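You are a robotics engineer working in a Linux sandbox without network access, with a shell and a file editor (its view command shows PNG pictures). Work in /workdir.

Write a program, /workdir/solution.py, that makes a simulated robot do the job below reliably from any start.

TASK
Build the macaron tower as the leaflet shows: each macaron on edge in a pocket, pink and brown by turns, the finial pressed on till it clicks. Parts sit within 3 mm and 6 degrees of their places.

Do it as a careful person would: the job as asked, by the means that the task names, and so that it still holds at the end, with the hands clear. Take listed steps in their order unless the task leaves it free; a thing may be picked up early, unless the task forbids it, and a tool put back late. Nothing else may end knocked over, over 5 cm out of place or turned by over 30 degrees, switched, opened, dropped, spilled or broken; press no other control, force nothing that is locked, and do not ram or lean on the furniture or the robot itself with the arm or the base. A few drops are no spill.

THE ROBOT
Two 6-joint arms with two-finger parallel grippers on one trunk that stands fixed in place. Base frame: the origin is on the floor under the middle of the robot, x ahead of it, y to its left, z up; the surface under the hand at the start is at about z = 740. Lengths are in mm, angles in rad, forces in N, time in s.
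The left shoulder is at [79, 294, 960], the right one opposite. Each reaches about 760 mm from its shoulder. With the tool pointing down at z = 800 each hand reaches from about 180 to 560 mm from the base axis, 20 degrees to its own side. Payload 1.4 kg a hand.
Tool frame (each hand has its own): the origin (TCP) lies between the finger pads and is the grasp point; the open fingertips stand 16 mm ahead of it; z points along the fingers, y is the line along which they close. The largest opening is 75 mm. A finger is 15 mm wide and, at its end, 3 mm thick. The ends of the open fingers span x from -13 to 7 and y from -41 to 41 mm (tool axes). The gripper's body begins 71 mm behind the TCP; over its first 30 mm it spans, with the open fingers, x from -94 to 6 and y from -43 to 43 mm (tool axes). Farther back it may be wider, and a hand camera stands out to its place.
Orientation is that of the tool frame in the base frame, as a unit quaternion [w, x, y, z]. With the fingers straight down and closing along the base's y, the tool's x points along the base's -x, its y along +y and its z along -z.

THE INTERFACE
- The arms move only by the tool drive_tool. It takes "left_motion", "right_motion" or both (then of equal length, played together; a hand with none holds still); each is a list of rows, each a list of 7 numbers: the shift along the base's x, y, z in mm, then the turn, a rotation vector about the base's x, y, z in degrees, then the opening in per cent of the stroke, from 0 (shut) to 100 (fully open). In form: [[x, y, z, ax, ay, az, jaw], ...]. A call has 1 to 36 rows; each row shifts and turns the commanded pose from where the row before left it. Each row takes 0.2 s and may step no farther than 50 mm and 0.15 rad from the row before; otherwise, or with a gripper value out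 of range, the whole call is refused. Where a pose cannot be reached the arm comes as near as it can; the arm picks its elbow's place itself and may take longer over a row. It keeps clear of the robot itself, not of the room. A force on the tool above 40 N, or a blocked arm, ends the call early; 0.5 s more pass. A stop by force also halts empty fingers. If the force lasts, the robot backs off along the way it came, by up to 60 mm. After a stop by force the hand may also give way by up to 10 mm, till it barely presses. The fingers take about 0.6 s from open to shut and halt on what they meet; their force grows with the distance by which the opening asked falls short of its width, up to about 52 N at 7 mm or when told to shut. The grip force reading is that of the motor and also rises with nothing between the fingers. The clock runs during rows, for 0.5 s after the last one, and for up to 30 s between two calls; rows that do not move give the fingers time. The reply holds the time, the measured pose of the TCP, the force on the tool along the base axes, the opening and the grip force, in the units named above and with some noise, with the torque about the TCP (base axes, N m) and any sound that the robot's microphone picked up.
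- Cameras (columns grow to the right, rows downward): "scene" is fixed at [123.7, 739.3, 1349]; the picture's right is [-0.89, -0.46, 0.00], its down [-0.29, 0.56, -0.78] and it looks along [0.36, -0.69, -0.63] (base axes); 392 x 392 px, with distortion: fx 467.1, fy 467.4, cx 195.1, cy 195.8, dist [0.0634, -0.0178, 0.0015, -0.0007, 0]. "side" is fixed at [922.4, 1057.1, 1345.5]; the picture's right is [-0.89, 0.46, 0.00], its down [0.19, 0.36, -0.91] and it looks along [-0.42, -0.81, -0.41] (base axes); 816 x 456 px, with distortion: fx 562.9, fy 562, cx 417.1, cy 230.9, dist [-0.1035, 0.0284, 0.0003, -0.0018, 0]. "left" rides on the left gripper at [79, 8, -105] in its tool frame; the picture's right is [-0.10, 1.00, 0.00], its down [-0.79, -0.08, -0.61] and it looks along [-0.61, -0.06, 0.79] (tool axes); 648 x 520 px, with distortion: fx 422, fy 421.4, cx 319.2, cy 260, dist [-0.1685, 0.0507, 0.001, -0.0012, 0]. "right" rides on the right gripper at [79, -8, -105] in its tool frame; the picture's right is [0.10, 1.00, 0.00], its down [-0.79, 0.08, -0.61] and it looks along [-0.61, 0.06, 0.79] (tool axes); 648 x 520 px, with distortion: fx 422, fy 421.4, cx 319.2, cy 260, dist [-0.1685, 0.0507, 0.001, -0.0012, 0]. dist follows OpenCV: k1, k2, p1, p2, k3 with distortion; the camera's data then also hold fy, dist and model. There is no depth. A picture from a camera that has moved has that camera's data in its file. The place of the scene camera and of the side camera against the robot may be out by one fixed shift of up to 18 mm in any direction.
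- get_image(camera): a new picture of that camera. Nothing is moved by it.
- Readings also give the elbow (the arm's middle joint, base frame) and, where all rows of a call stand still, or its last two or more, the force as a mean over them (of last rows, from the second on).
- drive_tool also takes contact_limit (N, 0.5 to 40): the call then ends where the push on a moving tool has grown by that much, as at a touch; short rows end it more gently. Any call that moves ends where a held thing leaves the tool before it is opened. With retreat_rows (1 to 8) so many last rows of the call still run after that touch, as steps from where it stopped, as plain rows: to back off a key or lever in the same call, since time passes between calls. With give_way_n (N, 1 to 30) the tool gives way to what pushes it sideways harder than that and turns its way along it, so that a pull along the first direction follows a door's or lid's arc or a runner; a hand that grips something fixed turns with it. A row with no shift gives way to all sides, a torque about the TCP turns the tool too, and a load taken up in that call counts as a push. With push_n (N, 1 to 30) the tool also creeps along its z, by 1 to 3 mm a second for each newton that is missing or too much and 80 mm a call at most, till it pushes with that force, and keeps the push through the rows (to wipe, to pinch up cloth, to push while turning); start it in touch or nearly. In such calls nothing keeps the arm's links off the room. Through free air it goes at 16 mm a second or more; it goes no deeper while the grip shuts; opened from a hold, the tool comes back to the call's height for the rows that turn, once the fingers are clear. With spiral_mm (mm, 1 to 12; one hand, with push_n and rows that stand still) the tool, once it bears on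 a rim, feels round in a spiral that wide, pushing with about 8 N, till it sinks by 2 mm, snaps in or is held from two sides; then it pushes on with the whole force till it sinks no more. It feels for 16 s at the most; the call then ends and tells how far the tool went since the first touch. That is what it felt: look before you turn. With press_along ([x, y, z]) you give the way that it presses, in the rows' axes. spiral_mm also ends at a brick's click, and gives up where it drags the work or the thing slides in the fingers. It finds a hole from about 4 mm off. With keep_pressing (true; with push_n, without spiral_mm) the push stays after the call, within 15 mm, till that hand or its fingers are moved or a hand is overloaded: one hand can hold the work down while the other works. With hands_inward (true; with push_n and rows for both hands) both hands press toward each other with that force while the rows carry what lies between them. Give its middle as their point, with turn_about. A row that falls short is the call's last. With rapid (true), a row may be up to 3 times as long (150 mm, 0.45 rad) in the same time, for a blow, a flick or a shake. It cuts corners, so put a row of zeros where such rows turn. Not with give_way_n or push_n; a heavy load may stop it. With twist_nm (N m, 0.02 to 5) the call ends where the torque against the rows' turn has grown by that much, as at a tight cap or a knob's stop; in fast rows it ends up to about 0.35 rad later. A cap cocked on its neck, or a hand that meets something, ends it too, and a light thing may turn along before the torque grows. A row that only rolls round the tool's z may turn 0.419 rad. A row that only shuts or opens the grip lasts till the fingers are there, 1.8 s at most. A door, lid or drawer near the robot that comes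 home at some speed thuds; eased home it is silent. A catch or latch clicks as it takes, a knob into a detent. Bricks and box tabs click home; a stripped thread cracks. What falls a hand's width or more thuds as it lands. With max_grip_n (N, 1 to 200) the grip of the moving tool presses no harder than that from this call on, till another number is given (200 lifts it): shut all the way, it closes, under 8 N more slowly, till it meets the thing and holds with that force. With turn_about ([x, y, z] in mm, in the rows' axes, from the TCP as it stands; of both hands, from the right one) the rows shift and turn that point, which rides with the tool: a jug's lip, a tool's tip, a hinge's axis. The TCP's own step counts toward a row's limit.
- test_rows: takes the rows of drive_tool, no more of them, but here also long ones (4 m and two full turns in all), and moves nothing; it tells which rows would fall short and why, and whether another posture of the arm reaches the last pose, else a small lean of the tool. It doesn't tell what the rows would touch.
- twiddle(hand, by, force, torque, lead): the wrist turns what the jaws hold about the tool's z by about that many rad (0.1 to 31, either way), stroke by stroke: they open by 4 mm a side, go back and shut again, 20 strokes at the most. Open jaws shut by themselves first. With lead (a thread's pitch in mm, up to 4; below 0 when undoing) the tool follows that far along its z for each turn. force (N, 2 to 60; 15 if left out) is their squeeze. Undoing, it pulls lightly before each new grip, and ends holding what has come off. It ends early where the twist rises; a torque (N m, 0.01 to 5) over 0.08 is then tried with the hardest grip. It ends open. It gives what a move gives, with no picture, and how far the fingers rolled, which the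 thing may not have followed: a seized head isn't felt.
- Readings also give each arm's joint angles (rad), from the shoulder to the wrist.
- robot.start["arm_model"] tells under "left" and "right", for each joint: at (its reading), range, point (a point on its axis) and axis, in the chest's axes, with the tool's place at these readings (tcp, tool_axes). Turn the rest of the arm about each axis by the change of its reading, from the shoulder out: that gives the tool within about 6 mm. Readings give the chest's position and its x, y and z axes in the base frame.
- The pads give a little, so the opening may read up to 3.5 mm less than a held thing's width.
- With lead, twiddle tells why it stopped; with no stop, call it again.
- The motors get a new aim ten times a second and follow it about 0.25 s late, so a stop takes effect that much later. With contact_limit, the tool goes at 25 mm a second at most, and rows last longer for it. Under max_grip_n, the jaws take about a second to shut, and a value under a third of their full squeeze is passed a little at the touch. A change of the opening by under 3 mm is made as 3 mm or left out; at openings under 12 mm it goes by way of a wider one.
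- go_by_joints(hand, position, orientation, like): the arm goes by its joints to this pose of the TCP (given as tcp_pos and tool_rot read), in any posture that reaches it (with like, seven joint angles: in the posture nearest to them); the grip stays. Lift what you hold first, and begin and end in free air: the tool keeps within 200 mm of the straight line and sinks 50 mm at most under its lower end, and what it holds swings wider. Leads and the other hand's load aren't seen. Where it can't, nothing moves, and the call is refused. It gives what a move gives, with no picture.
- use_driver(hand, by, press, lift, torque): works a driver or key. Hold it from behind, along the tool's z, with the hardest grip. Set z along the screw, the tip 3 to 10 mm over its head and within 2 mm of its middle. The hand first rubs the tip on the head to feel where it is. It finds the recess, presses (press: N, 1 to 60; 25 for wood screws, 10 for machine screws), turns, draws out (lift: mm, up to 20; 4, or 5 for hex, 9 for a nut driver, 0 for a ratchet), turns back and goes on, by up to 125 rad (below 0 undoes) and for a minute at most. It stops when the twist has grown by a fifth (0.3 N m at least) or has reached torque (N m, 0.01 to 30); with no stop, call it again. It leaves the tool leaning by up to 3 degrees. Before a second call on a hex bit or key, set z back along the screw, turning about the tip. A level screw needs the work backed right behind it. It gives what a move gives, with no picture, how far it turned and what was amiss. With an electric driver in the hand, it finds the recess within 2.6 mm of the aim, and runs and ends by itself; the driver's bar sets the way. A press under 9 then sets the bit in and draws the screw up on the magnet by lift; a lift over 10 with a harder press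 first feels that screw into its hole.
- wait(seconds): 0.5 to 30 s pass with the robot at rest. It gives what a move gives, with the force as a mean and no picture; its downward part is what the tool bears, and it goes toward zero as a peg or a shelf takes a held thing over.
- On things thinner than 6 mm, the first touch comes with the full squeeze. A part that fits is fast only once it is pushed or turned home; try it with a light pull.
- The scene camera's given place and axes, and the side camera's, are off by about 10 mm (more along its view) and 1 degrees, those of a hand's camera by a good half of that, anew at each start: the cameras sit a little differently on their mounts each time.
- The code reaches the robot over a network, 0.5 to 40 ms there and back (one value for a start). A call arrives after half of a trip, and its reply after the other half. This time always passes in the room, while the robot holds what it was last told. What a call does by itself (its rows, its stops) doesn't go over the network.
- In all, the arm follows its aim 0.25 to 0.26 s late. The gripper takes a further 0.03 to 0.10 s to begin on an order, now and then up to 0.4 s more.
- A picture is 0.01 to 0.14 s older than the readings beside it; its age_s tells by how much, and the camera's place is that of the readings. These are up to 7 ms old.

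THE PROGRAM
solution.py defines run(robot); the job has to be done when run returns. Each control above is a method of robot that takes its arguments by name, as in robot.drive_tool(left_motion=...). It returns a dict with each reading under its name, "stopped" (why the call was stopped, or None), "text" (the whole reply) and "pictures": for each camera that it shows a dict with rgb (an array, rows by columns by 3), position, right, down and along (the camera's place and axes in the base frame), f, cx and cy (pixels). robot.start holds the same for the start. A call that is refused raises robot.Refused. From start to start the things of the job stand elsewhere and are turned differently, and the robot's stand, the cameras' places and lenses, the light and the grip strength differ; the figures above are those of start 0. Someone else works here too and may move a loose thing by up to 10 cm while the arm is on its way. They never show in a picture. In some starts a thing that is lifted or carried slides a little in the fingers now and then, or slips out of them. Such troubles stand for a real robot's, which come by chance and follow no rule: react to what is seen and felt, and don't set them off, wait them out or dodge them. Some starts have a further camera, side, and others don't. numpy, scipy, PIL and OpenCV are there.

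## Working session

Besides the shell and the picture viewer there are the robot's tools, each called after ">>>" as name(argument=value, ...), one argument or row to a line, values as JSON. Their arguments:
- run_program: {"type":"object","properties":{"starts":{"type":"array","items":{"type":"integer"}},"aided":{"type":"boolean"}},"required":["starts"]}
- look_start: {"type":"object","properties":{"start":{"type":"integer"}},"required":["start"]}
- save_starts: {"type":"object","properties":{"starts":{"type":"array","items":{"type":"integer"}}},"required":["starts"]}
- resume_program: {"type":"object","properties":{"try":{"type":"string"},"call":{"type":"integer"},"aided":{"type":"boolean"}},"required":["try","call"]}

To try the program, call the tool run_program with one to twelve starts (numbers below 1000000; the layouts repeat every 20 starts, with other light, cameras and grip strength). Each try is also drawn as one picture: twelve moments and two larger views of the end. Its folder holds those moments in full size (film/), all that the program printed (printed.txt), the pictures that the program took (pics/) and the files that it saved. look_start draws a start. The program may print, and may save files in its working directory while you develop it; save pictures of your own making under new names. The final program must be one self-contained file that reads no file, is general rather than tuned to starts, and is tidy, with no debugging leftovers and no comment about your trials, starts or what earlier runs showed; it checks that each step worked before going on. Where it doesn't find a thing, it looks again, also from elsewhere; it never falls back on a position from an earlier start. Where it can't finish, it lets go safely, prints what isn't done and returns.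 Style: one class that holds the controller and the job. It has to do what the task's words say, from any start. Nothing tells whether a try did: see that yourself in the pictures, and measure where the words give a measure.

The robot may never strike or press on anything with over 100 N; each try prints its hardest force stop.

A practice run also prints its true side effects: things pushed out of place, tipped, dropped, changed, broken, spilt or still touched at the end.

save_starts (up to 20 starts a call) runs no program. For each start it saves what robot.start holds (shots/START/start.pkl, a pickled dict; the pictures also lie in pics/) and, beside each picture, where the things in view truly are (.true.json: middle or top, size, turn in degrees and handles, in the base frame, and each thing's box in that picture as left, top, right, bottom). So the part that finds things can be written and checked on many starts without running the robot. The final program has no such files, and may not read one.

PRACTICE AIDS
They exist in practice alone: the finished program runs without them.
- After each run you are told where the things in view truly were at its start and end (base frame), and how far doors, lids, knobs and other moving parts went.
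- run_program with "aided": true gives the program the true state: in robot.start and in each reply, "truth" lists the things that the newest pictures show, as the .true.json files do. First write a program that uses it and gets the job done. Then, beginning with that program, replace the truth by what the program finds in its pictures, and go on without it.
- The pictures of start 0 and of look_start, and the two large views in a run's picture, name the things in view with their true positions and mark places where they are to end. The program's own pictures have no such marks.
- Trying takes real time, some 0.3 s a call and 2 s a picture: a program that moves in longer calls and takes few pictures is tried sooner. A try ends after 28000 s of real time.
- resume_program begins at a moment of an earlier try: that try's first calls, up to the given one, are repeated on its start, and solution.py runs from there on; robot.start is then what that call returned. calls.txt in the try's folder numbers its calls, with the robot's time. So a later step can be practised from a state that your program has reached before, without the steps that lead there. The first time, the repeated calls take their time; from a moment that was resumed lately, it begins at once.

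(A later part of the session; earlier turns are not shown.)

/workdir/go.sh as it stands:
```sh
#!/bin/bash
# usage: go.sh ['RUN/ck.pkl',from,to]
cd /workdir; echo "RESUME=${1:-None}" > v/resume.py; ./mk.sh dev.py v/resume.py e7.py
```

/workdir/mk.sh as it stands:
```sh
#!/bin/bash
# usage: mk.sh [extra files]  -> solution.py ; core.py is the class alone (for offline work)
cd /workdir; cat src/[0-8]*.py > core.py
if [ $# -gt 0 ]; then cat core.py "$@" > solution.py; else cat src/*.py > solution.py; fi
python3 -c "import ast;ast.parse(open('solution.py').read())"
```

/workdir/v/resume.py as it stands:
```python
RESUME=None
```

```bash
cd /workdir && cat src/60_calib* src/70_plan*
```

```text
    # ---------------------------------------------------------------- calibration

    def note_sighting(self, tier, fit):
        """Keeps a tier's pose as the camera saw it, to calibrate the arm by."""
        spread = inv(fit.information + np.eye(6) * 1e-3) + np.diag(np.repeat([1.0, 0.005], 3) ** 2)
        self.sightings.append(record(tier=tier, arm=fit.view.arm, q=fit.view.q, pose=inv(fit.view.pose) @ fit.pose,
                                              weights=np.linalg.cholesky(inv(spread)).T))

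    def calibrate(self):
        """Finds the arms' errors and the tiers' places that explain all sightings of the tiers on the table."""
        tiers = list({id(sighting.tier): sighting.tier for sighting in self.sightings}.values())
        usual = np.r_[np.zeros(6), 0.002, 0.002, 0.01, 0.01, np.zeros(6)]
        doubt = np.r_[0.025, 0.04, 0.05, 0.07, 0.04, 0.05, 0.003, 0.003, 0.012, 0.015, [2] * 3, [0.008] * 3]

        def unpack(values):
            table, places = 740 + values[32], values[33:].reshape(-1, 3)
            poses = {id(tier): frame(yaw * Z, (x, y, table + tier.base)) for tier, (x, y, yaw) in zip(tiers, places)}
            return dict(left=values[:16], right=values[16:32]), table, poses

        def misses(values, softness):
            errors, _, poses = unpack(values)
            rows = [(values[:32] - np.tile(usual, 2)) / np.tile(doubt, 2), values[32:33] / 1.5]
            for arm in self.arms:
                for hand in (self.above(arm, -0.3, 230, 230), self.above(arm, -0.3, 400, 30)):
                    rows.append(gap(hand, self.hand_at(arm, self.solve(arm, hand), errors[arm.name]))[:3] / 4)
            for seen in self.sightings:
                pose = self.hand_at(seen.arm, seen.q, errors[seen.arm.name]) @ seen.arm.eye @ seen.pose
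                miss = seen.weights @ gap(spun_like(pose, poses[id(seen.tier)], seen.tier.pitch), poses[id(seen.tier)])
                rows.append(miss / (1 + miss @ miss / 60) ** softness)
            return np.concatenate(rows)

        values = np.r_[self.left.errors, self.right.errors, self.table - 740,
                       np.ravel([(*tier.pose[:2, 3], heading(tier.pose[:, 0])) for tier in tiers])]
        for softness in (0.25, 0.5):
            values = least_squares(misses, values, x_scale="jac", max_nfev=15, ftol=1e-3, args=(softness,)).x
        errors, self.table, poses = unpack(values)
        for arm in self.arms:
            arm.errors = errors[arm.name]
        for tier in tiers:
            tier.pose = poses[id(tier)]
        return norm(misses(values, 0)[45:].reshape(-1, 6), axis=1)

    def sweep(self, arm):
        """Pictures from above that cover the table on this arm's side; the hand keeps within the robot's width."""
        self.park(self.other(arm))
        points = self.hand_points(arm, arm.width)
        for yaw, reach, lean, roll in ((-0.1, 175, -0.05, 0), (-0.15, 270, 0, 1.3), (-0.1, 380, 0.1, 0.55),
                                       (-0.6, 370, 0.15, 0), (-0.75, 220, -0.12, 0), (-0.2, 230, 0, -1.7)):
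            hand = self.above(arm, yaw, reach, 240, lean, roll)
            if self.clearance(arm, [self.readings_for(arm, hand)], points)[0] > 25:
                self.travel(arm, hand, jaw=0)
                yield self.look(arm)

    def comb(self):
        """Closer pictures of the table around the large tier."""
        for aside, ahead in itertools.product((-330, -110, 110, 330), (190, -30)):
            spot = np.r_[self.tiers[0].pose[:2, 3] + (ahead, aside), self.table]
            yield from filter(None, [self.watch(self.nearest_arm(spot), fixture("spot", spot), 300, height=110)])

    def find_tiers(self):
        """Finds the tiers and the room's bounds, and roughly calibrates the arms; gives the pictures it took."""
        views, self.sightings = [], []
        for pictures in (itertools.chain(self.sweep(self.left), self.sweep(self.right)), self.comb()):
            for view in pictures:
                views.append(view)
                for tier, fit in self.spot_tiers(view, self.tiers, rough=True):
                    tier.pose = fit.pose
                    self.note_sighting(tier, fit)
            if self.tiers[0].pose is None:
                break
            self.log("cal", self.calibrate())
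            self.fence(views)
            if all(tier.pose is not None for tier in self.tiers):
                return views
        raise RuntimeError("not all tiers were found")

    def survey(self):
        """Finds all things, and calibrates both arms on the tiers."""
        closer, self.parts, self.trays = [], [], []
        views = self.find_tiers()
        for arm in reversed(self.arms):
            self.park(self.other(arm))
            self.drive(arm, [np.zeros(6)], jaw=self.STROKE)
            large, own = self.tiers[0], min(self.tiers[1:], key=lambda tier: norm(tier.pose[:3, 3] - arm.base))
            close = []
            for tier, roll, lean in ((own, 0, -0.3), (own, 1.2, 0.2), (large, 1.2, 0), (large, -1.2, 0.2), (own, -1.2, 0)):
                view = self.watch(arm, tier, 220, roll, lean, height=90)
                if not view:
                    continue
                close.append(view)
                if len(close) == 1:
                    self.find_fingers(arm, close + [self.make_view(arm, self.robot.start["pictures"][arm.name])])
                for _, fit in self.spot_tiers(self.renew(close[-1]), [tier], rough=True):
                    self.log(arm.name, tier.name, int(fit.support), fit.share, gap(tier.pose, fit.pose))
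                    if norm(gap(tier.pose, fit.pose)[:2]) > 130:
                        continue
                    if norm(gap(tier.pose, fit.pose)[:2]) > 20:
                        former, tier.pose = copy(tier), fit.pose
                        for seen in self.sightings:
                            seen.tier = former if seen.tier is tier else seen.tier
                    self.note_sighting(tier, fit)
            self.find_fingers(arm, close)
            closer += close
        self.log("cal", self.calibrate())
        foot, wall = self.fence(views)
        found = self.spot_parts(views + [self.renew(view) for view in closer])
        for colour, count in self.COUNTS.items():
            self.parts += [part for part in found if part.colour == colour][:count]
        for part in self.parts:
            if part.colour != "gold":
                self.trays.append(fixture("tray", np.r_[part.pose[:2, 3], self.table], post(26, 0, 13), post(48, 0, 4)))
                self.trays[-1].parts = ()
                self.trays[-1].slot = self.trays[-1].pose @ lying((self.TRAY_FLOOR + self.RADIUS) * Z, heading(part.pose[:, 2]))
        covered = [apply(tier.pose @ turn, (tier.rim - 25) * X)[:2] for tier in self.tiers[1:] for turn in spins(0.5)]
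        covered += [apply(foot, end * self.LEAFLET / 2 * Y)[:2] for end in (-1, 1)]
        covered += [(thing.pose[0, 3], wall[1, 3] + 110) for thing in self.trays + self.tiers]
        self.area = cv2.convexHull(np.float32(covered + [thing.pose[:2, 3] for thing in self.tiers + self.parts]))
        self.log("FOUND", len(self.parts), [t.pose[:3, 3] for t in self.tiers + self.of_colour("gold")], self.table)
        self.tower = self.tiers[:1]
        for colour in self.wanted():
            self.lose(self.make_part(colour, (self.of_colour(colour) or self.tiers)[-1].pose))
        return True

    def find_foot(self, views, origin, depth):
        """The middle of the nearest edge on the table, as long as the leaflet's, that is brighter on its far side.

        It is looked for up to this depth along the origin's x axis; the pose found has its x axis across the edge.
        """
        grid = apply(origin, np.mgrid[:depth:2, -450:451:6, :1][..., 0].transpose(1, 2, 0))
        rises, counts, lines = 0, 0.3, []
        for view in views:
            light, free = (sample(image, self.project(view, grid)) for image in (view.light, view.free))
            seen = free[5:] * free[:-5]
            rises, counts = rises + seen * np.clip(light[5:] - light[:-5] - 0.04, -0.1, 0.1), counts + seen
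        rows, columns = np.indices(rises.shape)
        for slope in np.arange(-0.24, 0.25, 0.015):
            along = sample(rises / counts, np.dstack([columns, rows + 3 * slope * (columns - 75)]))
            scores = cv2.blur(along, (self.LEAFLET // 6, 1), borderType=cv2.BORDER_CONSTANT)
            lines += [(scores[row, column], 2 * row + 5 + slope * (6 * column - 450), 6 * column - 450, slope)
                      for row, column in enumerate(scores.argmax(1))]
        best = max(lines)[0]
        nearest = min(far for score, far, _, _ in lines if score >= min(best, 0.6 * best))
        score, far, aside, slope = max(line for line in lines if line[1] < nearest + 30)
        self.log("FOOT", apply(origin, (far, aside, 0)), slope, score, best)
        return origin @ frame(-np.arctan(slope) * Z, (far, aside, 0))

    def fence(self, views):
        """Finds the wall on the right, which may have a sill, and the leaflet behind the large tier; gives their feet."""
        views, middle = [self.renew(view) for view in views], shift(*self.tiers[0].pose[:2, 3], self.table)
        foot = self.find_foot(views, middle @ shift(90 * X), 340)
        side = self.find_foot(views, middle @ frame(-np.pi / 2 * Z, -430 * Y), 350)
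        self.leaflet = fixture("leaflet", 0, post(310, -self.LEAFLET / 2 - 12, self.LEAFLET / 2 + 12))
        self.leaflet.pose = foot @ lying(305 * X, np.pi / 2)
        self.room = [self.leaflet, barrier("wall", side[:3, 3] + 25 * Y, Y, [(0, 0), (0, 900)], [(60, 290), (60, 380)]),
                     barrier("back", foot[:3, 3] + 110 * X, -X, [(0, 0), (-220, 400)])]
        return foot, side
    # ---------------------------------------------------------------- planning grasps

    def grasps(self, thing, firm):
        """The ways to hold a thing: how much each is disliked, its pose in the hand, its width and the room around it."""
        leans = np.arange(-24, 24) * self.NOTCH
        if thing in self.tiers:
            return [record(dislike=0, pose=frame(a * Y, (-3, 0, 2)) @ frame(spin * Z, -38 * Z), width=2 * self.COLUMN, play=9)
                    for a in leans[np.cos(leans) < -0.6] for spin in np.arange(0, thing.notch - 0.01, self.NOTCH)]
        if thing.colour == "gold":
            return self.finial_grasps(leans, firm)
        faces = record(dislike=0, pose=frame(np.pi / 2 * X, (-1, 0, 10)), width=self.THICK, play=5)
        return [faces] + [record(dislike=dislike, pose=frame(a * Y, (-1, 0, depth)), width=2 * self.RADIUS, play=4)
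                          for a in leans[:24] - 3 * DEG for dislike, depth in ((2, 7), (3, 10), (5, 13))]

    def finial_grasps(self, leans, firm):
        """Firm grasps are on the sleeve. Others pinch the ball, or span from it to the sleeve's lower rim."""
        stem, across = self.FINIAL - self.KNOB, 2 * self.KNOB
        ball_at, skew, span = shift(0, 0, self.FINIAL / 2 - stem), np.arctan2(stem, self.KNOB), np.hypot(stem, self.KNOB) + self.KNOB
        kinds = [(0, shift(0, 0, 8), across), (0.8, shift(0, 0, 11), across)]
        if not firm:
            kinds += [(0.5, ball_at, across)] + [(2, frame(0.35 * side * X) @ ball_at, across) for side in (-1, 1)]
            kinds += [(3, frame(-side * skew * X, side * (span - across) / 2 * Y) @ ball_at, span) for side in (-1, 1)]
        return [record(dislike=dislike + shallow, pose=frame(a * Y, place) @ pose, width=width, play=7)
                for a in leans for shallow, place in ((0, (-2, 0, 7)), (0.7, (0.5, 0, 9))) for dislike, pose, width in kinds]

    def holds(self, arm, thing, pose, grasp, limit, push=0):
        """Cost, readings and pose of the hand for each way to have this grasp on the thing at this pose, best first.

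        Under a push of so many N a leaning wrist gives way, most of all sideways.
        """
        steep = np.interp(push, (0, self.FEEL, self.PRESS), (1.15, 0.65, 0.45))
        hands = (pose if thing in self.tiers else levelled(pose)) @ thing.twins @ inv(grasp.pose)
        options = []
        for hand in hands[(np.abs(hands[:, 2, 1]) < 0.1) & (hands[:, 2, 2] < -np.cos(steep))]:
            lean, glance = np.arccos(-hand[2, 2] - 1e-9), np.arccos(-hand[2, :3] @ arm.eye[:3, 2])
            cost = (2.5 * lean / steep) ** 2 + max(glance / 0.35 - 2, 0) ** 2
            if cost > limit or norm(apply(hand, -230 * Z) - arm.base) > 620:
                continue
            q = self.readings_for(arm, hand)
            high = self.readings_for(arm, shift(self.HOVER * Z) @ hand) if self.slack(arm, q) > 0.05 else q
            if self.slack(arm, high) > 0.05:
                strain = [(1.3 - q[2]) / 0.35, abs(q[5]) / 5, (abs(q[5]) - 1.7) / 0.3, (abs(high[3]) - 1.3) / 0.2,
                          (-arm.side * q[0] - 0.8) / 0.3, push * abs(q[4] - np.pi / 2) / 1.6]
                cost += (np.maximum(strain, 0) ** 2).sum() + sum(a is arm and norm(q - bad) < 0.25 for a, bad in self.shunned)
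                options.append(record(cost=cost, postures=(q, high), hand=hand))
        return sorted(options, key=lambda option: option.cost)

    def free_hold(self, arm, thing, pose, opening, options):
        """The best of these holds at which the open hand touches nothing; one that sees the thing is better."""
        points, best = self.hand_points(arm, opening), None
        others = [other for other in self.things if other is not thing]
        sunk = self.table - self.heights(thing, pose).min()
        sunk *= sunk > -8
        for option in options:
            if best and best.cost < option.cost:
                break
            room = self.clearance(arm, option.postures, points, [thing], sunk)
            if room[0] > 1.5 and room[1] > 6:
                eye = apply(shift(self.HOVER * Z) @ option.hand, arm.eye[:3, 3])
                option.blind = self.distance(np.linspace(pose[:3, 3], eye, 30)[4:], others, "parts").min() < 3
                option.cost += 4 * option.blind + max(0, 1 - room[0] / 4)
                best = option if not best or option.cost < best.cost else best
        return best

    def plan(self, things, goal, start=None, limit=30.0, push=0):
        """The best way for an arm to take one of these things to the goal in one grasp; None if none is under the limit."""
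        ways, best = [], None
        for arm, grasp in itertools.product(self.arms, self.grasps(things[0], firm=push > 0)):
            puts = None
            for thing in things:
                pose = thing.pose if start is None else start
                takes = self.holds(arm, thing, pose, grasp, limit) if puts != [] else []
                puts = self.holds(arm, thing, goal, grasp, limit, push) if takes and puts is None else puts
                if takes and puts:
                    ways.append((grasp.dislike + takes[0].cost + puts[0].cost, arm, thing, pose, grasp, takes, puts))
        for least, arm, thing, pose, grasp, takes, puts in sorted(ways, key=lambda way: way[0]):
            if least > limit:
                break
            put = self.free_hold(arm, thing, goal, grasp.width + 2 * self.EASE, [copy(option) for option in puts])
            take = put and self.free_hold(arm, thing, pose, grasp.width + 2 * grasp.play, takes)
            if take and grasp.dislike + take.cost + put.cost < limit:
                limit = grasp.dislike + take.cost + put.cost
                best = record(cost=limit, arm=arm, thing=thing, grasp=grasp, take=take, put=put, goal=goal)
        return best

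    def free_spots(self, thing, room):
        """Places on the table, among the things that were found on it, that have this much room around them."""
        grid = np.mgrid[200:700:10, -500:500:10].reshape(2, -1).T.astype(float)
        spots = np.array([(*spot, self.table + 2) for spot in grid if cv2.pointPolygonTest(self.area, spot, False) > 0])
        others = [other for other in self.things if other is not thing and not (thing in self.tower and other in self.tower)]
        return spots[np.minimum(self.distance(spots, others), self.distance(spots + 20 * Z, others)) > room] - 2 * Z

    def rests(self, thing):
        """Poses in which the thing can be put down: in an empty slot of a tray, or at a few handy spots on the table."""
        others = [part for part in self.parts if part is not thing]
        slots = [tray.slot for tray in self.trays if self.distance(tray.slot[:3, 3], others) > 26 and "macaron" in thing.name]
        for arm in self.arms:
            yield from sorted(slots, key=lambda slot: abs(norm((slot[:3, 3] - arm.base)[:2]) - 370))[:3]
        spots, chosen = self.free_spots(thing, thing.solids[0].size + 25), []
        reach = np.array([norm(spots[:, :2] - arm.base[:2], axis=1) for arm in self.arms])
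        inside = np.minimum([cv2.pointPolygonTest(self.area, spot[:2], True) for spot in spots], 70)
        inside += 1.5 * np.minimum(self.distance(spots + 20 * Z, [t for t in self.things if t is not thing]), 90)
        for awkward in (np.abs(reach[0] - 400), np.abs(reach[1] - 400), reach.max(0)) * 2 if len(spots) else ():
            taken = np.array([norm(spots - spot, axis=1) < 70 for spot in chosen]).any(0)
            chosen.append(spots[(awkward - inside + 1e3 * taken).argmin()])
        as_it_is = heading(thing.pose[:, 2]) - self.azimuth(self.nearest_arm(thing.pose[:3, 3]), thing.pose[:3, 3])
        for spot in chosen:
            yaw = self.azimuth(self.nearest_arm(spot), spot)
            if thing in self.tiers:
                yield shift(spot + thing.base * Z)
            elif thing.colour == "gold":
                yield from (shift(spot + self.FINIAL / 2 * Z), *(lying(spot + self.KNOB * Z, yaw + a) for a in (0, np.pi, as_it_is)))
            else:
                yield from (shift(spot + self.THICK / 2 * Z), *(lying(spot + self.RADIUS * Z, yaw + a) for a in (0, np.pi / 2)))

    def stations(self, thing, goal, limit, push=0):
        """The cost and the pose of each rest from which the thing can be taken to the goal, best first."""
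        ways = [(self.plan([thing], goal, rest, limit, push), rest) for rest in self.rests(thing)]
        return sorted(((way.cost, rest) for way, rest in ways if way), key=lambda station: station[0])

    def detour(self, things, stations, limit):
        """The way to one of the stations that costs least with the way on from there; None if none is under the limit."""
        best = None
        for onward, rest in stations:
            way = self.plan(things, rest, limit=limit - onward)
            if way:
                best, limit = way, way.cost + onward
        return best

    def nearest_arm(self, point):
        return self.left if point[1] > 0 else self.right
```

```bash
cd /workdir && cat src/75_handle* src/80_job* src/90_run*
```

```text
    # ---------------------------------------------------------------- handling

    def take(self, way):
        """Looks at the thing from just above, goes down to it and shuts the fingers."""
        arm, thing, opening = way.arm, way.thing, way.grasp.width + 2 * way.grasp.play
        self.log("WAY", arm.name, thing.name, thing.pose[:3, 3], way.cost, way.grasp.width, way.take.postures[0], way.put.postures[0], way.take.blind, way.put.blind)
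        self.way = way
        self.park(self.other(arm))
        own = inv(thing.pose) @ way.take.hand
        if way.take.blind:
            self.confirm(thing, self.watch(arm, thing, 170))
        self.travel(arm, shift(self.HOVER * Z) @ thing.pose @ own, jaw=opening + 20)
        if not way.take.blind:
            self.confirm(thing, self.look(arm))
        self.approach(arm, thing.pose @ own, (28, 14, 5), jaw=opening + 2)
        for allowed in (2, 2.5, 3, 4):
            self.approach(arm, thing.pose @ own, (0,))
            if norm(gap(thing.pose @ own, self.hand_at(arm))[:3]) < allowed:
                break
        else:
            raise RuntimeError(f"the {arm.name} hand doesn't get down to the {thing.name}")
        self.drive(arm, [np.zeros(6)] * 2, jaw=0, max_grip_n=thing.grip)
        self.log("took", thing.name, gap(thing.pose @ own, self.hand_at(arm)) * np.repeat([1, 1 / DEG], 3), arm.width, self.reply[arm.name + "_grasp_force"])
        arm.held, arm.origin = thing, self.hand_at(arm)
        arm.grasp = inv(arm.origin) @ thing.pose
        arm.grasp[1, 3] = way.grasp.pose[1, 3]
        if not -5 < arm.width - way.grasp.width < 3:
            self.let_go(arm)
            self.lose(thing)
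            raise RuntimeError(f"the {arm.name} hand didn't get hold of the {thing.name}")

    def let_go(self, arm, play=EASE):
        """Opens the fingers a little and goes straight up, till they are well above the thing."""
        thing = arm.held
        self.set_pose(thing, self.hand_at(arm) @ arm.grasp)
        arm.held, top = None, self.heights(thing, thing.pose).max()
        self.drive(arm, [np.zeros(6)], jaw=arm.width + 2 * play + 2)
        self.follow(arm, self.upward(arm, top + 45 - self.hand_at(arm)[2, 3]), pace=14, rest=0)

    def aim(self, way):
        """The pose of the hand, near the planned one, at which what it holds is at the goal."""
        held = way.put.hand @ way.arm.grasp
        goal = spun_like(way.goal, held, way.thing.notch) if way.thing in self.tiers else aligned(held, way.goal)
        return goal @ inv(way.arm.grasp)

    def steer(self, way, tier=None, first=True):
        """Mends the aim by a picture of the held thing and of the tier under it; a later look may be hidden by the hand."""
        view = self.look(way.arm)
        if tier:
            before = tier.pose
            (self.confirm if first else self.refit)(tier, view)
            way.goal, way.put.hand = (tier.pose @ inv(before) @ pose for pose in (way.goal, way.put.hand))
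        if not self.refit_held(way.arm, view) and tier:
            raise RuntimeError(f"the {way.thing.name} isn't in the {way.arm.name} hand as it should be")
        return self.aim(way)

    def carry(self, way, aside=0.0):
        """Takes the thing, lifts it out from among its neighbours and brings it over its goal, or that far to the side of it."""
        self.take(way)
        self.travel(way.arm, shift(self.HOVER * Z) @ self.aim(way) @ shift(aside * Y), rise=2 * self.RADIUS + 18, pace=24)

    def relocate(self, way):
        """Puts a thing down somewhere else on the table and looks how it has come to rest."""
        self.carry(way)
        self.approach(way.arm, self.steer(way), (20, 8, 4, 2.5))
        self.let_go(way.arm, 9)
        if self.refit(way.thing, self.look(way.arm), (6, 6, 4, 0.1, 0.1, 0.1)) < 0.85:
            self.lose(way.thing)

    def route(self, things, goal, push=0):
        """The way that takes one of these things to the goal; None after one was only put where it is easier to get."""
        way = self.plan(things, goal, push=push)
        if way and way.cost < 9:
            return way
        stations = self.stations(things[0], goal, 12, push)
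        stations = stations if stations or way else self.stations(things[0], goal, 30, push)
        step = self.detour(things, stations, way.cost - 2 if way else 18)
        if way and not step:
            return way
        for _, rest in stations[:4]:
            step = step or self.detour(things, self.stations(things[0], rest, 14), 45)
        step = step or self.detour(things, stations, 45)
        if step:
            return self.relocate(step)
        near = [part for part in self.parts if part not in self.tower + things and self.distance(part.pose[:3, 3], things) < 45]
        for thing in things + near:
            step = step or self.detour([thing], [(0, rest) for rest in self.rests(thing) if norm(gap(rest, thing.pose)) > 40], 45)
        if step:
            self.relocate(step)
        else:
            self.lose(things[0])
        raise RuntimeError(f"no hand can bring a {things[0].name} to its place")

    def empty_hand(self, arm):
        """Puts back what the hand holds, or notes that it has been dropped, and lifts the hand clear."""
        if arm.held:
            self.drive(arm, [np.zeros(6)] * 5)
        if arm.held and arm.width < 12:
            thing, arm.held = arm.held, None
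            thing.pose = shift(*self.hand_at(arm)[:2, 3], self.table + 20)
            self.lose(thing)
        if arm.held:
            self.travel(arm, shift(self.HOVER * Z) @ arm.origin, rise=25)
            self.approach(arm, arm.origin, (20, 10, 5, 1))
            self.let_go(arm, 5)
        elif self.clearance(arm, [arm.q], self.hand_points(arm, arm.width), self.room + self.trunk)[0] < 8:
            self.follow(arm, self.upward(arm, self.HOVER), pace=14)

    def recover(self):
        """After a trouble: empties the hands and looks for what is missing; tells how many searches were in vain."""
        vain = 0
        for arm in self.arms:
            self.empty_hand(arm)
        near_tower = any(self.distance(thing.pose[:3, 3], self.tower) < 70 for thing in self.missing)
        while self.missing:
            vain += not self.search(self.missing.pop())
        if near_tower and self.riders(self.top):
            self.inspect(self.top)
        return vain

    # ---------------------------------------------------------------- the job

    def seat(self, tier, pocket):
        """The pose of a macaron in this pocket."""
        return tier.pose @ frame(pocket * tier.pitch * Z) @ lying((tier.ring, 0, self.RADIUS), 0)

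    def settle(self, macaron, tier, view=None):
        """Counts a macaron to the tower if it stands in a pocket for its colour, for all that a picture can tell."""
        pocket = self.pocket_of(macaron, tier)
        seat, place = self.seat(tier, pocket), macaron.pose[:3, 3]
        self.log("RESULT", (inv(seat) @ macaron.pose)[:3, 3] * [-1, 1, 1], (inv(seat) @ macaron.pose)[:2, 2] / DEG) if view else 0
        if view and -12 < place[2] - seat[2, 3] < 6:
            place = self.point_at(view, self.project(view, place), seat[2, 3])
        offset, upright = apply(inv(seat), place), abs(seat[:3, 2] @ macaron.pose[:3, 2]) > np.cos(11 * DEG)
        sits = macaron.colour == tier.colours[pocket % len(tier.colours)] and upright and norm(offset) < 7
        self.tower = [member for member in self.tower if member is not macaron] + [macaron] * bool(sits)
        if sits:
            macaron.pose = seat @ shift(np.clip(offset, -self.PLAY, self.PLAY))
        return sits

    @staticmethod
    def pocket_of(macaron, tier):
        return round(heading(apply(inv(tier.pose), macaron.pose[:3, 3])) / tier.pitch) % tier.pockets

    def centre(self, tier):
        """Slides the large tier over the table to where both arms can work on it."""
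        if self.home is not None and norm(tier.pose[:3, 3] - self.home) < 25:
            return True
        here, macarons = tier.pose[:3, 3], [part.pose[0, 3] for part in self.parts if part.colour != "gold"]
        others = [other for other in self.things if other not in self.tower]
        spots = self.free_spots(tier, tier.rim + 8)
        spots = spots[spots[:, 0] > max(315, min(macarons) + 55)]
        strain = np.maximum(norm(spots - self.left.base, axis=1) - 25, norm(spots - self.right.base, axis=1))
        for spot in spots[np.argsort(strain)][:40]:
            if norm((spot - here)[:2]) < 25:
                break
            room = self.distance(np.linspace((*here[:2], self.table + 2), spot + 2 * Z, 30), others)
            way = room.min() > min(tier.rim + 4, room[0] - 1) and self.plan([tier], shift(spot + tier.base * Z) @ frame(tier.pose[:3, :3]))
            if way:
                self.take(way)
                self.follow(way.arm, self.straight(way.arm, self.hand_at(way.arm), way.put.hand), pace=14)
                self.let_go(way.arm, 10)
                view = self.look(way.arm)
                if not self.respot(tier, view):
                    self.lose(tier)
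                return False
        self.home = here.copy()
        return True

    def fill(self, tier):
        """Stands a macaron in one of the tier's empty pockets; true once all are seen to be filled."""
        if tier is self.tiers[0] and not self.centre(tier):
            return False
        for part in self.parts:
            if part.colour in tier.colours and part not in self.tower:
                self.settle(part, tier)
        empty = set(range(tier.pockets)) - {self.pocket_of(rider, tier) for rider in self.riders(tier)}
        if not empty:
            return self.inspect(tier)
        pocket, macarons = self.choose(tier, empty)
        way = self.route(macarons, self.seat(tier, pocket))
        if way:
            self.stand(way, tier)
        return False

    def choose(self, tier, pockets):
        """The next pocket, and the macarons that may go there: the easiest for one that has fallen, else the hardest."""
        def cost(choice, otherwise=99):
            way = self.plan(choice[1], self.seat(tier, choice[0]))
            return way.cost if way else otherwise

        choices = [(k, self.loose(tier.colours[k % len(tier.colours)])) for k in pockets]
        singles = [(k, [part]) for k, parts in choices for part in parts]
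        strays = [(k, [part]) for k, (part,) in singles if self.distance(part.pose[:3, 3], [tier]) < 25]
        easiest = min(strays or [(k, [part]) for k, (part,) in singles if abs(part.pose[2, 2]) > 0.2], key=cost, default=None)
        return easiest if strays or easiest and cost(easiest) < 16 else max(choices, key=lambda choice: cost(choice, -1))

    def full(self, tier):
        """Whether a tier still has all its macarons; if not, goes on filling it."""
        return len(self.riders(tier)) == tier.pockets or self.fill(tier)

    def loose(self, colour):
        """The parts of this colour that aren't on the tower yet; that there is none is an error."""
        parts = [part for part in self.of_colour(colour) if part not in self.tower]
        if not parts:
            self.lose(self.make_part(colour, (self.of_colour(colour) or self.tiers)[-1].pose))
            raise RuntimeError(f"a {self.missing[-1].name} is missing")
        return parts

    def stand(self, way, tier):
        """Lowers a macaron into its pocket, and checks that it stands there."""
        arm, macaron = way.arm, way.thing
        self.carry(way)
        self.approach(arm, self.steer(way, tier), (26, 17, 14))
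        self.approach(arm, self.steer(way, tier, first=False), (10, 6, 3, 0.5))
        self.let_go(arm)
        view = self.look(arm)
        self.refit(tier, view)
        if not self.examine(macaron, tier, view):
            self.lose(macaron)
        if macaron not in self.tower:
            raise RuntimeError(f"the {macaron.name} doesn't stand in its pocket")

    def examine(self, macaron, tier, view):
        """Finds whether a macaron stands in its pocket or has tipped to either side; false if the picture doesn't tell."""
        seat, hiders = self.seat(tier, self.pocket_of(macaron, tier)), self.hiders(macaron, view)
        fits = [self.fit_outline(macaron, view, seat @ frame(tip * Y, 8 * tip * Z), np.repeat([4, 0.1], 3), 6, hiders)
                for tip in (0, 0.85, -0.85)]
        best = max(fits, key=lambda fit: fit.good * fit.support * fit.share ** 2)
        self.log("examine", macaron.name, [(int(fit.support), round(float(fit.share), 2)) for fit in fits])
        told = best.good and best.support > 45 and best.share > (0.72 if best is fits[0] else 0.85)
        if told:
            macaron.pose = best.pose
            self.settle(macaron, tier, view)
        return told

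    def inspect(self, tier):
        """Looks the tier over from above, till each macaron was seen well; true if none has left its pocket."""
        unseen, last = self.riders(tier), self.way.arm
        for arm, roll in ((last, 0), (last, 1.3), (last, -1.3), (self.other(last), 0)):
            view = unseen and self.watch(arm, tier, 250, roll, -0.3)
            if view:
                self.confirm(tier, view)
                unseen = [macaron for macaron in unseen if not self.examine(macaron, tier, view)]
                for macaron in list(unseen):
                    share = self.filled(macaron, view)
                    if share is not None and share < 0.2:
                        self.lose(macaron)
                        unseen.remove(macaron)
        return len(self.riders(tier)) == tier.pockets

    def push(self, arm, goal, force, step=np.zeros(6)):
        """Presses straight down with this force while making a step; tells how far above the goal the hand stays."""
        self.drive(arm, [step / 2] * 2 + [np.zeros(6)] * 2, push_n=force, press_along=[0, 0, -1])
        self.log("pressed", force, gap(goal, self.hand_at(arm)) * np.repeat([1, 1 / DEG], 3), self.reply[arm.name + "_wrist_force"], arm.width)
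        return self.hand_at(arm)[2, 3] - goal[2, 3]

    def put_on_peg(self, way, tier=None):
        """Lowers what the hand holds onto a peg; where it only stands on the peg's top, tries again a little aside."""
        arm, self.clicked = way.arm, False
        for far, turn in [(0, 0), (0, 0), *itertools.product((2.7, 4.5), (0, 3, 1, 4, 2, 5))]:
            goal = shift(apply(frame(turn * np.pi / 3 * Z), far * X)) @ self.steer(way, tier, first=False)
            self.approach(arm, goal, (20, 16, 13, 11))
            if self.push(arm, goal, self.FEEL) < 7 or self.clicked:
                return goal
            self.push(arm, goal, 1)
            self.approach(arm, goal, (19, 25))
        raise RuntimeError(f"the {way.thing.name} doesn't go onto the peg")

    def click_home(self, arm, goal):
        """Pushes harder and harder, setting the hand straight again as it gives way, and eases off after the click."""
        for force in (self.PRESS / 2, self.PRESS, self.PRESS, self.PRESS):
            if not self.clicked:
                self.push(arm, goal, force, gap(self.hand_at(arm), goal) * [0.7, 0.7, 0, 0.7, 0.7, 0])
        self.push(arm, goal, 1)
        if not self.clicked:
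            raise RuntimeError("the finial didn't click")

    def stack(self, tier):
        """Sets a tier on the peg of the one below, which is looked at past the held tier's rim; true once it sits."""
        below = self.tiers[self.tiers.index(tier) - 1]
        goal = below.pose @ shift(0, 0, self.COLUMN_TOP + tier.base)
        offset = inv(goal) @ tier.pose
        turn = min((heading(pose[:, 0]) for pose in offset @ spins(tier.pitch)), key=lambda yaw: abs(wrap(yaw, np.pi / 2)))
        self.log("STACKED", offset[:3, 3], offset[:2, 2] / DEG, wrap(turn, tier.notch) / DEG)
        if norm(offset[:3, 3] * [1, 1, 1.5]) < 10 and norm(offset[:2, 2]) < 4 * DEG and abs(wrap(turn, tier.notch)) < 5 * DEG:
            tier.pose = goal @ frame(turn * Z)
            self.tower.append(tier)
            return True
        way = self.full(below) and self.route([tier], goal, self.FEEL)
        if not way:
            return False
        arm, hover = way.arm, shift(self.HOVER * Z)

        def room(aside):
            q = self.readings_for(arm, hover @ way.put.hand @ shift(aside * Y))
            return min(self.slack(arm, q) * 200, self.clearance(arm, [q], self.hand_points(arm, way.grasp.width), [tier])[0])

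        self.carry(way, max((below.rim + 10, -below.rim - 10), key=room))
        goal = self.steer(way, below)
        self.follow(arm, self.straight(arm, self.hand_at(arm), hover @ goal), pace=20)
        check(self, "over" + tier.name[0])
        self.approach(arm, goal, (32, 26))
        self.push(arm, self.put_on_peg(way), 1)
        self.let_go(arm, 9)
        tier.pose = way.goal @ frame(heading((inv(way.goal) @ tier.pose)[:, 0]) * Z)
        self.confirm(tier, self.look(arm))
        return False

    def crown(self, tier):
        """Presses the finial onto the top tier's peg; true once it has clicked home."""
        way = self.full(tier) and self.route(self.loose("gold"), tier.pose @ shift(0, 0, self.COLUMN_TOP + self.FINIAL / 2), self.PRESS)
        if not way:
            return False
        self.carry(way)
        self.drive(way.arm, [np.zeros(6)] * 3, max_grip_n=200)
        self.approach(way.arm, self.steer(way, tier), (30, 24))
        check(self, "overf")
        self.click_home(way.arm, self.put_on_peg(way, tier))
        self.let_go(way.arm, 7)
        self.tower.append(way.thing)
        return True

    def insist(self, step, *arguments):
        """Repeats a step till it is done, recovering from what goes wrong on the way and shunning the postures of it."""
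        troubles = 0
        for _ in range(60):
            try:
                troubles += 3 * self.recover()
                if step(*arguments):
                    return
            except (RuntimeError, self.robot.Refused) as trouble:
                self.log("TROUBLE", trouble)
                troubles += 1
                if troubles > 9:
                    raise
                if self.way:
                    self.shunned += [(self.way.arm, hold.postures[0]) for hold in (self.way.take, self.way.put)]
        raise RuntimeError("the step never came to an end")

    def steps(self):
        """The job in the leaflet's order: what each step is called, its method and what that works on."""
        large, medium, small = self.tiers
        return [("finding the parts", self.survey), ("placing the large tier", self.centre, large),
                ("the pink and brown macarons", self.fill, large), ("the medium tier", self.stack, medium),
                ("the green macarons", self.fill, medium), ("the small tier", self.stack, small),
                ("the yellow macarons", self.fill, small), ("the finial", self.crown, small),
                ("the last look", self.fill, small)]

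    def build(self):
        """Does the job as far as it can be done, and leaves both hands empty and raised."""
        steps = self.steps()
        try:
            while steps:
                self.insist(*steps[0][1:])
                steps.pop(0)
            print("The tower is built.")
        except (RuntimeError, ValueError, self.robot.Refused) as trouble:
            print(f"Stopped because {trouble}. Not done: {', '.join(step[0] for step in steps)}.")
        for arm, action in itertools.product(self.arms, (self.empty_hand, self.park)):
            try:
                action(arm)
            except (RuntimeError, ValueError, self.robot.Refused) as trouble:
                print(f"The {arm.name} hand may not be clear: {trouble}.")


def run(robot):
    TowerBuilder(robot).build()
```

```bash
cd /workdir && cat dev.py e7.py e10.py dr.sh sm.sh r.sh replay.py
```

```text
# ---- development only
import pickle, time, sys, traceback
np.set_printoptions(precision=2,suppress=True,linewidth=200)
class Rec:
    def __init__(s,robot):
        s.r=robot; s.Refused=robot.Refused; s.start=robot.start; s.calls=[]; s.f=open('log.txt','w'); s.pics=0; s.base=0; s.clock=0
    def log(s,*a): print('[%d p%d %.0fs]'%(len(s.calls),s.pics,s.clock),*[('%.2f'%x if isinstance(x,(float,np.floating)) else x) for x in a],file=s.f,flush=True)
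    def __getattr__(s,n):
        f=getattr(s.r,n)
        def call(**k):
            r=f(**k)
            c={a:b for a,b in r.items() if a not in('pictures',)}
            c['pictures']={cn:{a:b for a,b in p.items() if a!='rgb'} for cn,p in r.get('pictures',{}).items()}
            for cn,p in r.get('pictures',{}).items():
                s.pics+=1; c['pictures'][cn]['png']=cv2.imencode('.png',p['rgb'],[cv2.IMWRITE_PNG_COMPRESSION,1])[1]
            s.calls.append((n,k,c)); s.clock=r.get('clock',s.clock)
            odd=[l for l in r['text'].split('\n') if l and not l.startswith(('left_','right_','clock','chest','taken','left joints allow','right joints allow'))]
            odd=[l for l in odd if 'joints allow' not in l]
            if odd and n!='get_image': s.log('TEXT',odd)
            return r
        return call
    def save(s,b=None):
        st=None if b is None else dict(arms={a.name:(a.errors,a.eye) for a in b.arms},table=b.table,things=[(t.name,t.colour,t.pose) for t in b.tiers+b.parts],full={k:v for k,v in vars(b).items() if k not in('robot','log','reply') and not callable(v)})
        pickle.dump((s.start,s.calls,st),open('rec.pkl','wb'))
def check(b,tag):
    d={k:v for k,v in vars(b).items() if k not in('robot','log','reply') and not callable(v)}
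    pickle.dump(d,open('ck_%s_%d.pkl'%(tag,len(b.robot.calls)+b.robot.base),'wb'))
def restore(robot,f):
    R=Rec(robot); b=TowerBuilder.__new__(TowerBuilder); vars(b).update(pickle.load(open('/workdir/runs/'+f,'rb'))); b.robot=R; b.log=R.log; b.reply=robot.start
    R.base=int(f.split('_')[-1][:-4])
    for t in b.trays:
        if not hasattr(t,'slot'): t.slot=t.pose@lying(24.5*Z,0)
    b.clicked=False; b.home=getattr(b,'home',None)
    for k,t in enumerate(b.tiers):
        n=b.make_tier(t.name); n.pose=t.pose; n.identity=t.identity; vars(t).update(vars(n))
    for p in b.parts:
        if p.colour=='gold': n=b.make_part('gold',p.pose); n.identity=p.identity; vars(p).update(vars(n))
    if not hasattr(b,'shunned'):
        b.way=None; b.shunned=[]
        b.parts=[b.make_part('gold',p.pose+shift(0,0,b.table+11.5-p.pose[2,3])-np.eye(4)) if p.colour=='gold' else p for p in b.parts]
    return R,b
def make(robot):
    R=Rec(robot); b=TowerBuilder(R); b.log=R.log; return R,b
NAMES=['survey','centre','large','stackm','medium','stacks','small','crown','last']
def run(robot):
    spec=RESUME
    R,b=restore(robot,spec[0]) if spec else make(robot)
    try:
        for name,step in list(zip(NAMES,b.steps()))[spec[1] if spec else 0:spec[2] if spec else 9]:
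            b.insist(*step[1:])
            b.log('DONE',name,b.tiers[0].pose[:3,3])
            check(b,name)
        for a in b.arms: b.park(a)
        print('BUILT')
    except Exception: b.log(traceback.format_exc()); print('EXC')
    finally: R.save(b)
class Dropper(Rec):
    cut=None
    def drive_tool(s,**k):
        if s.cut is not None:
            key=[a for a in k if a.endswith('_motion')][0]; rows=k[key]; n=3+int(s.cut*max(len(rows)-7,1))
            k[key]=rows[:n]+[r[:6]+[s.open] for r in rows[n:n+3]]; s.cut=None
            r=Rec.__getattr__(s,'drive_tool')(**k); s.log('INJECTED',n,len(rows),r[key[:-6]+'tcp_pos']); r=dict(r); r['stopped']='injected drop'; return r
        return Rec.__getattr__(s,'drive_tool')(**k)
class Clumsy(TowerBuilder):
    def take(s,way):
        TowerBuilder.take(s,way)
        if way.thing is s.tiers[0]: return
        kind='macaron' if 'macaron' in way.thing.name else way.thing.name
        s.seen[kind]=s.seen.get(kind,0)+1
        if s.seen[kind] in s.when.get(kind,()):
            s.robot.cut=s.rng.random()**1.5; s.robot.open=(way.arm.width+8)/75*100
NAMES=['survey','centre','large','stackm','medium','stacks','small','crown','last']
def run(robot):
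    R=Dropper(robot); b=Clumsy(R); b.log=R.log
    b.rng=g=np.random.default_rng(int(abs(robot.start['left_tcp_pos'][0])*10)+SEED); b.seen={}
    b.when={'macaron':(int(g.integers(1,8)),int(g.integers(11,16)),int(g.integers(18,22))),['finial','medium tier','small tier'][int(g.integers(3))]:(1,)}
    b.log('WHEN',b.when)
    try:
        for name,step in zip(NAMES,b.steps()):
            b.insist(*step[1:]); b.log('DONE',name,b.tiers[0].pose[:3,3]); check(b,name)
        for a in b.arms: b.park(a)
        print('BUILT')
    except Exception: b.log(traceback.format_exc()); print('EXC')
    finally: R.save(b)
#!/bin/bash
for r in "$@"; do echo "== $r"; grep -h "INJECTED\|STUDIED\|TROUBLE\|Error\|DONE [lsm][amet]" runs/$r/log.txt | grep -v "raise\|injected drop" | sed 's/  */ /g' | cut -c1-170; done
#!/bin/bash
# summary of runs
for r in "$@"; do echo "== $r"; python3 - "$r" <<'P'
import sys,re
L=open(f'/workdir/runs/{sys.argv[1]}/log.txt').read().split('\n')
res=[];ways=[];last=''
for l in L:
    if 'RESULT' in l:
        v=[float(x) for x in re.findall(r'-?\d+\.\d*',l.split('RESULT')[1])]; res.append('%.0f/%.0f'%(max(abs(v[1]),abs(v[2])),max(abs(v[3]),abs(v[4]))))
    elif ' WAY ' in l:
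        w=l.split(' WAY ')[1]; t=w.split(']')[1].split(); ways.append(w[0].upper()+w.split()[1][0]+('r' if t[1].startswith(('41','39')) else '')+'%.0f'%float(t[0]))
    elif 'STACKED' in l:
        v=[float(x) for x in re.findall(r'-?\d+\.\d*',l.split('STACKED')[1])]
        if abs(v[2])<30: res.append('S%.0f,%.0f,%.0f/%.0f/%.0f'%(*v[:3],max(abs(v[3]),abs(v[4])),v[5]))
    elif 'pressed' in l:
        v=[float(x) for x in re.findall(r'-?\d+\.?\d*',l.split('pressed')[1])]
        if v[0]>1: ways.append('(%.0f:%.0f,%.0f,%.0f)'%tuple(v[:4]))
    elif 'heard: snap' in l: ways.append('SNAP')
    elif re.search('TROUBLE|TEXT|Error|FOUND|DONE (centre|last)',l): print(l[:170]) if l[l.find(']'):][:60]!=last else 0; last=l[l.find(']'):][:60]
print(*ways);print(*res)
P
done
#!/bin/bash
# r.sh RUN from to [cols]: log lines between these calls
./lg.sh $1 ${4:-190} | awk -F'[][ ]' -v a=$2 -v b=$3 '$2>=a && $2<=b' | grep -v "\] patch\|\] spot\|\] inspect" | uniq
import pickle,sys,os,cv2,importlib.util
class End(BaseException): pass
class Fake:
    class Refused(Exception): pass
    def __init__(s,run):
        s.start,s.calls,_=pickle.load(open(f'/workdir/runs/{run}/rec.pkl','rb')); s.i=0
    def __getattr__(s,n):
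        def call(**k):
            if s.i>=len(s.calls) or s.calls[s.i][0]!=n or (n=='get_image' and s.calls[s.i][1]!=k): print('replay ends at',s.i,'of',len(s.calls)); raise End()
            r=dict(s.calls[s.i][2]); s.i+=1
            r['pictures']={c:dict(p,rgb=cv2.imdecode(p['png'],1)) for c,p in r['pictures'].items()}
            return r
        return call
os.makedirs('/tmp/rp',exist_ok=True); os.chdir('/tmp/rp'); sys.path.insert(0,'/workdir'); import solution
try: solution.run(Fake(sys.argv[1]))
except End: pass
```

```bash
cd /workdir && export OMP_NUM_THREADS=1 && ./go.sh && time python3 replay.py 031_start51; tail -15 /tmp/rp/log.txt | cut -c1-200; grep -c . /tmp/rp/log.txt
```

```text
BUILT
[527 p115 973s] pressed 30 [ -0.27   2.27  -5.61   0.16  -0.59 -11.86] [-3.4, -1.4, 25.9] 23.00
[528 p115 974s] pressed 1 [  1.11  -0.2    1.68  -0.2    0.04 -11.74] [-4.9, 6.0, -1.5] 23.00
[530 p115 977s] DONE crown [328.1   -4.07 769.2 ]
[532 p116 982s] refit small tier 74 1.00 [ 2.05  0.69  0.12  0.23  0.01 -0.88]
[532 p116 982s] examine yellow macaron [(43, 0.96), (20, 0.87), (31, 0.67)]
[532 p116 982s] examine yellow macaron [(75, 1.0), (27, 0.34), (41, 0.48)]
[532 p116 982s] RESULT [-0.29  0.12  0.35] [ 0.16 -0.  ]
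[532 p116 982s] examine yellow macaron [(101, 1.0), (51, 0.49), (53, 0.52)]
[532 p116 982s] RESULT [-1.34 -1.57 -0.5 ] [-0.57  0.06]
[534 p117 985s] refit small tier 77 0.93 [-0.87 -2.96  0.28 -2.76 -1.35 -1.86]
[534 p117 985s] examine yellow macaron [(25, 0.93), (0, 0.0), (22, 0.79)]
[536 p118 988s] refit small tier 77 1.00 [0.5  1.51 0.04 2.02 0.46 1.21]
[536 p118 988s] examine yellow macaron [(52, 0.98), (19, 1.0), (29, 0.64)]
[536 p118 988s] RESULT [ 1.3  -0.19 -0.72] [-0.46  1.46]
[536 p118 988s] DONE last [331.46  -5.79 769.66]
301
real	2m30.970s
user	2m30.184s
sys	0m0.695s
```

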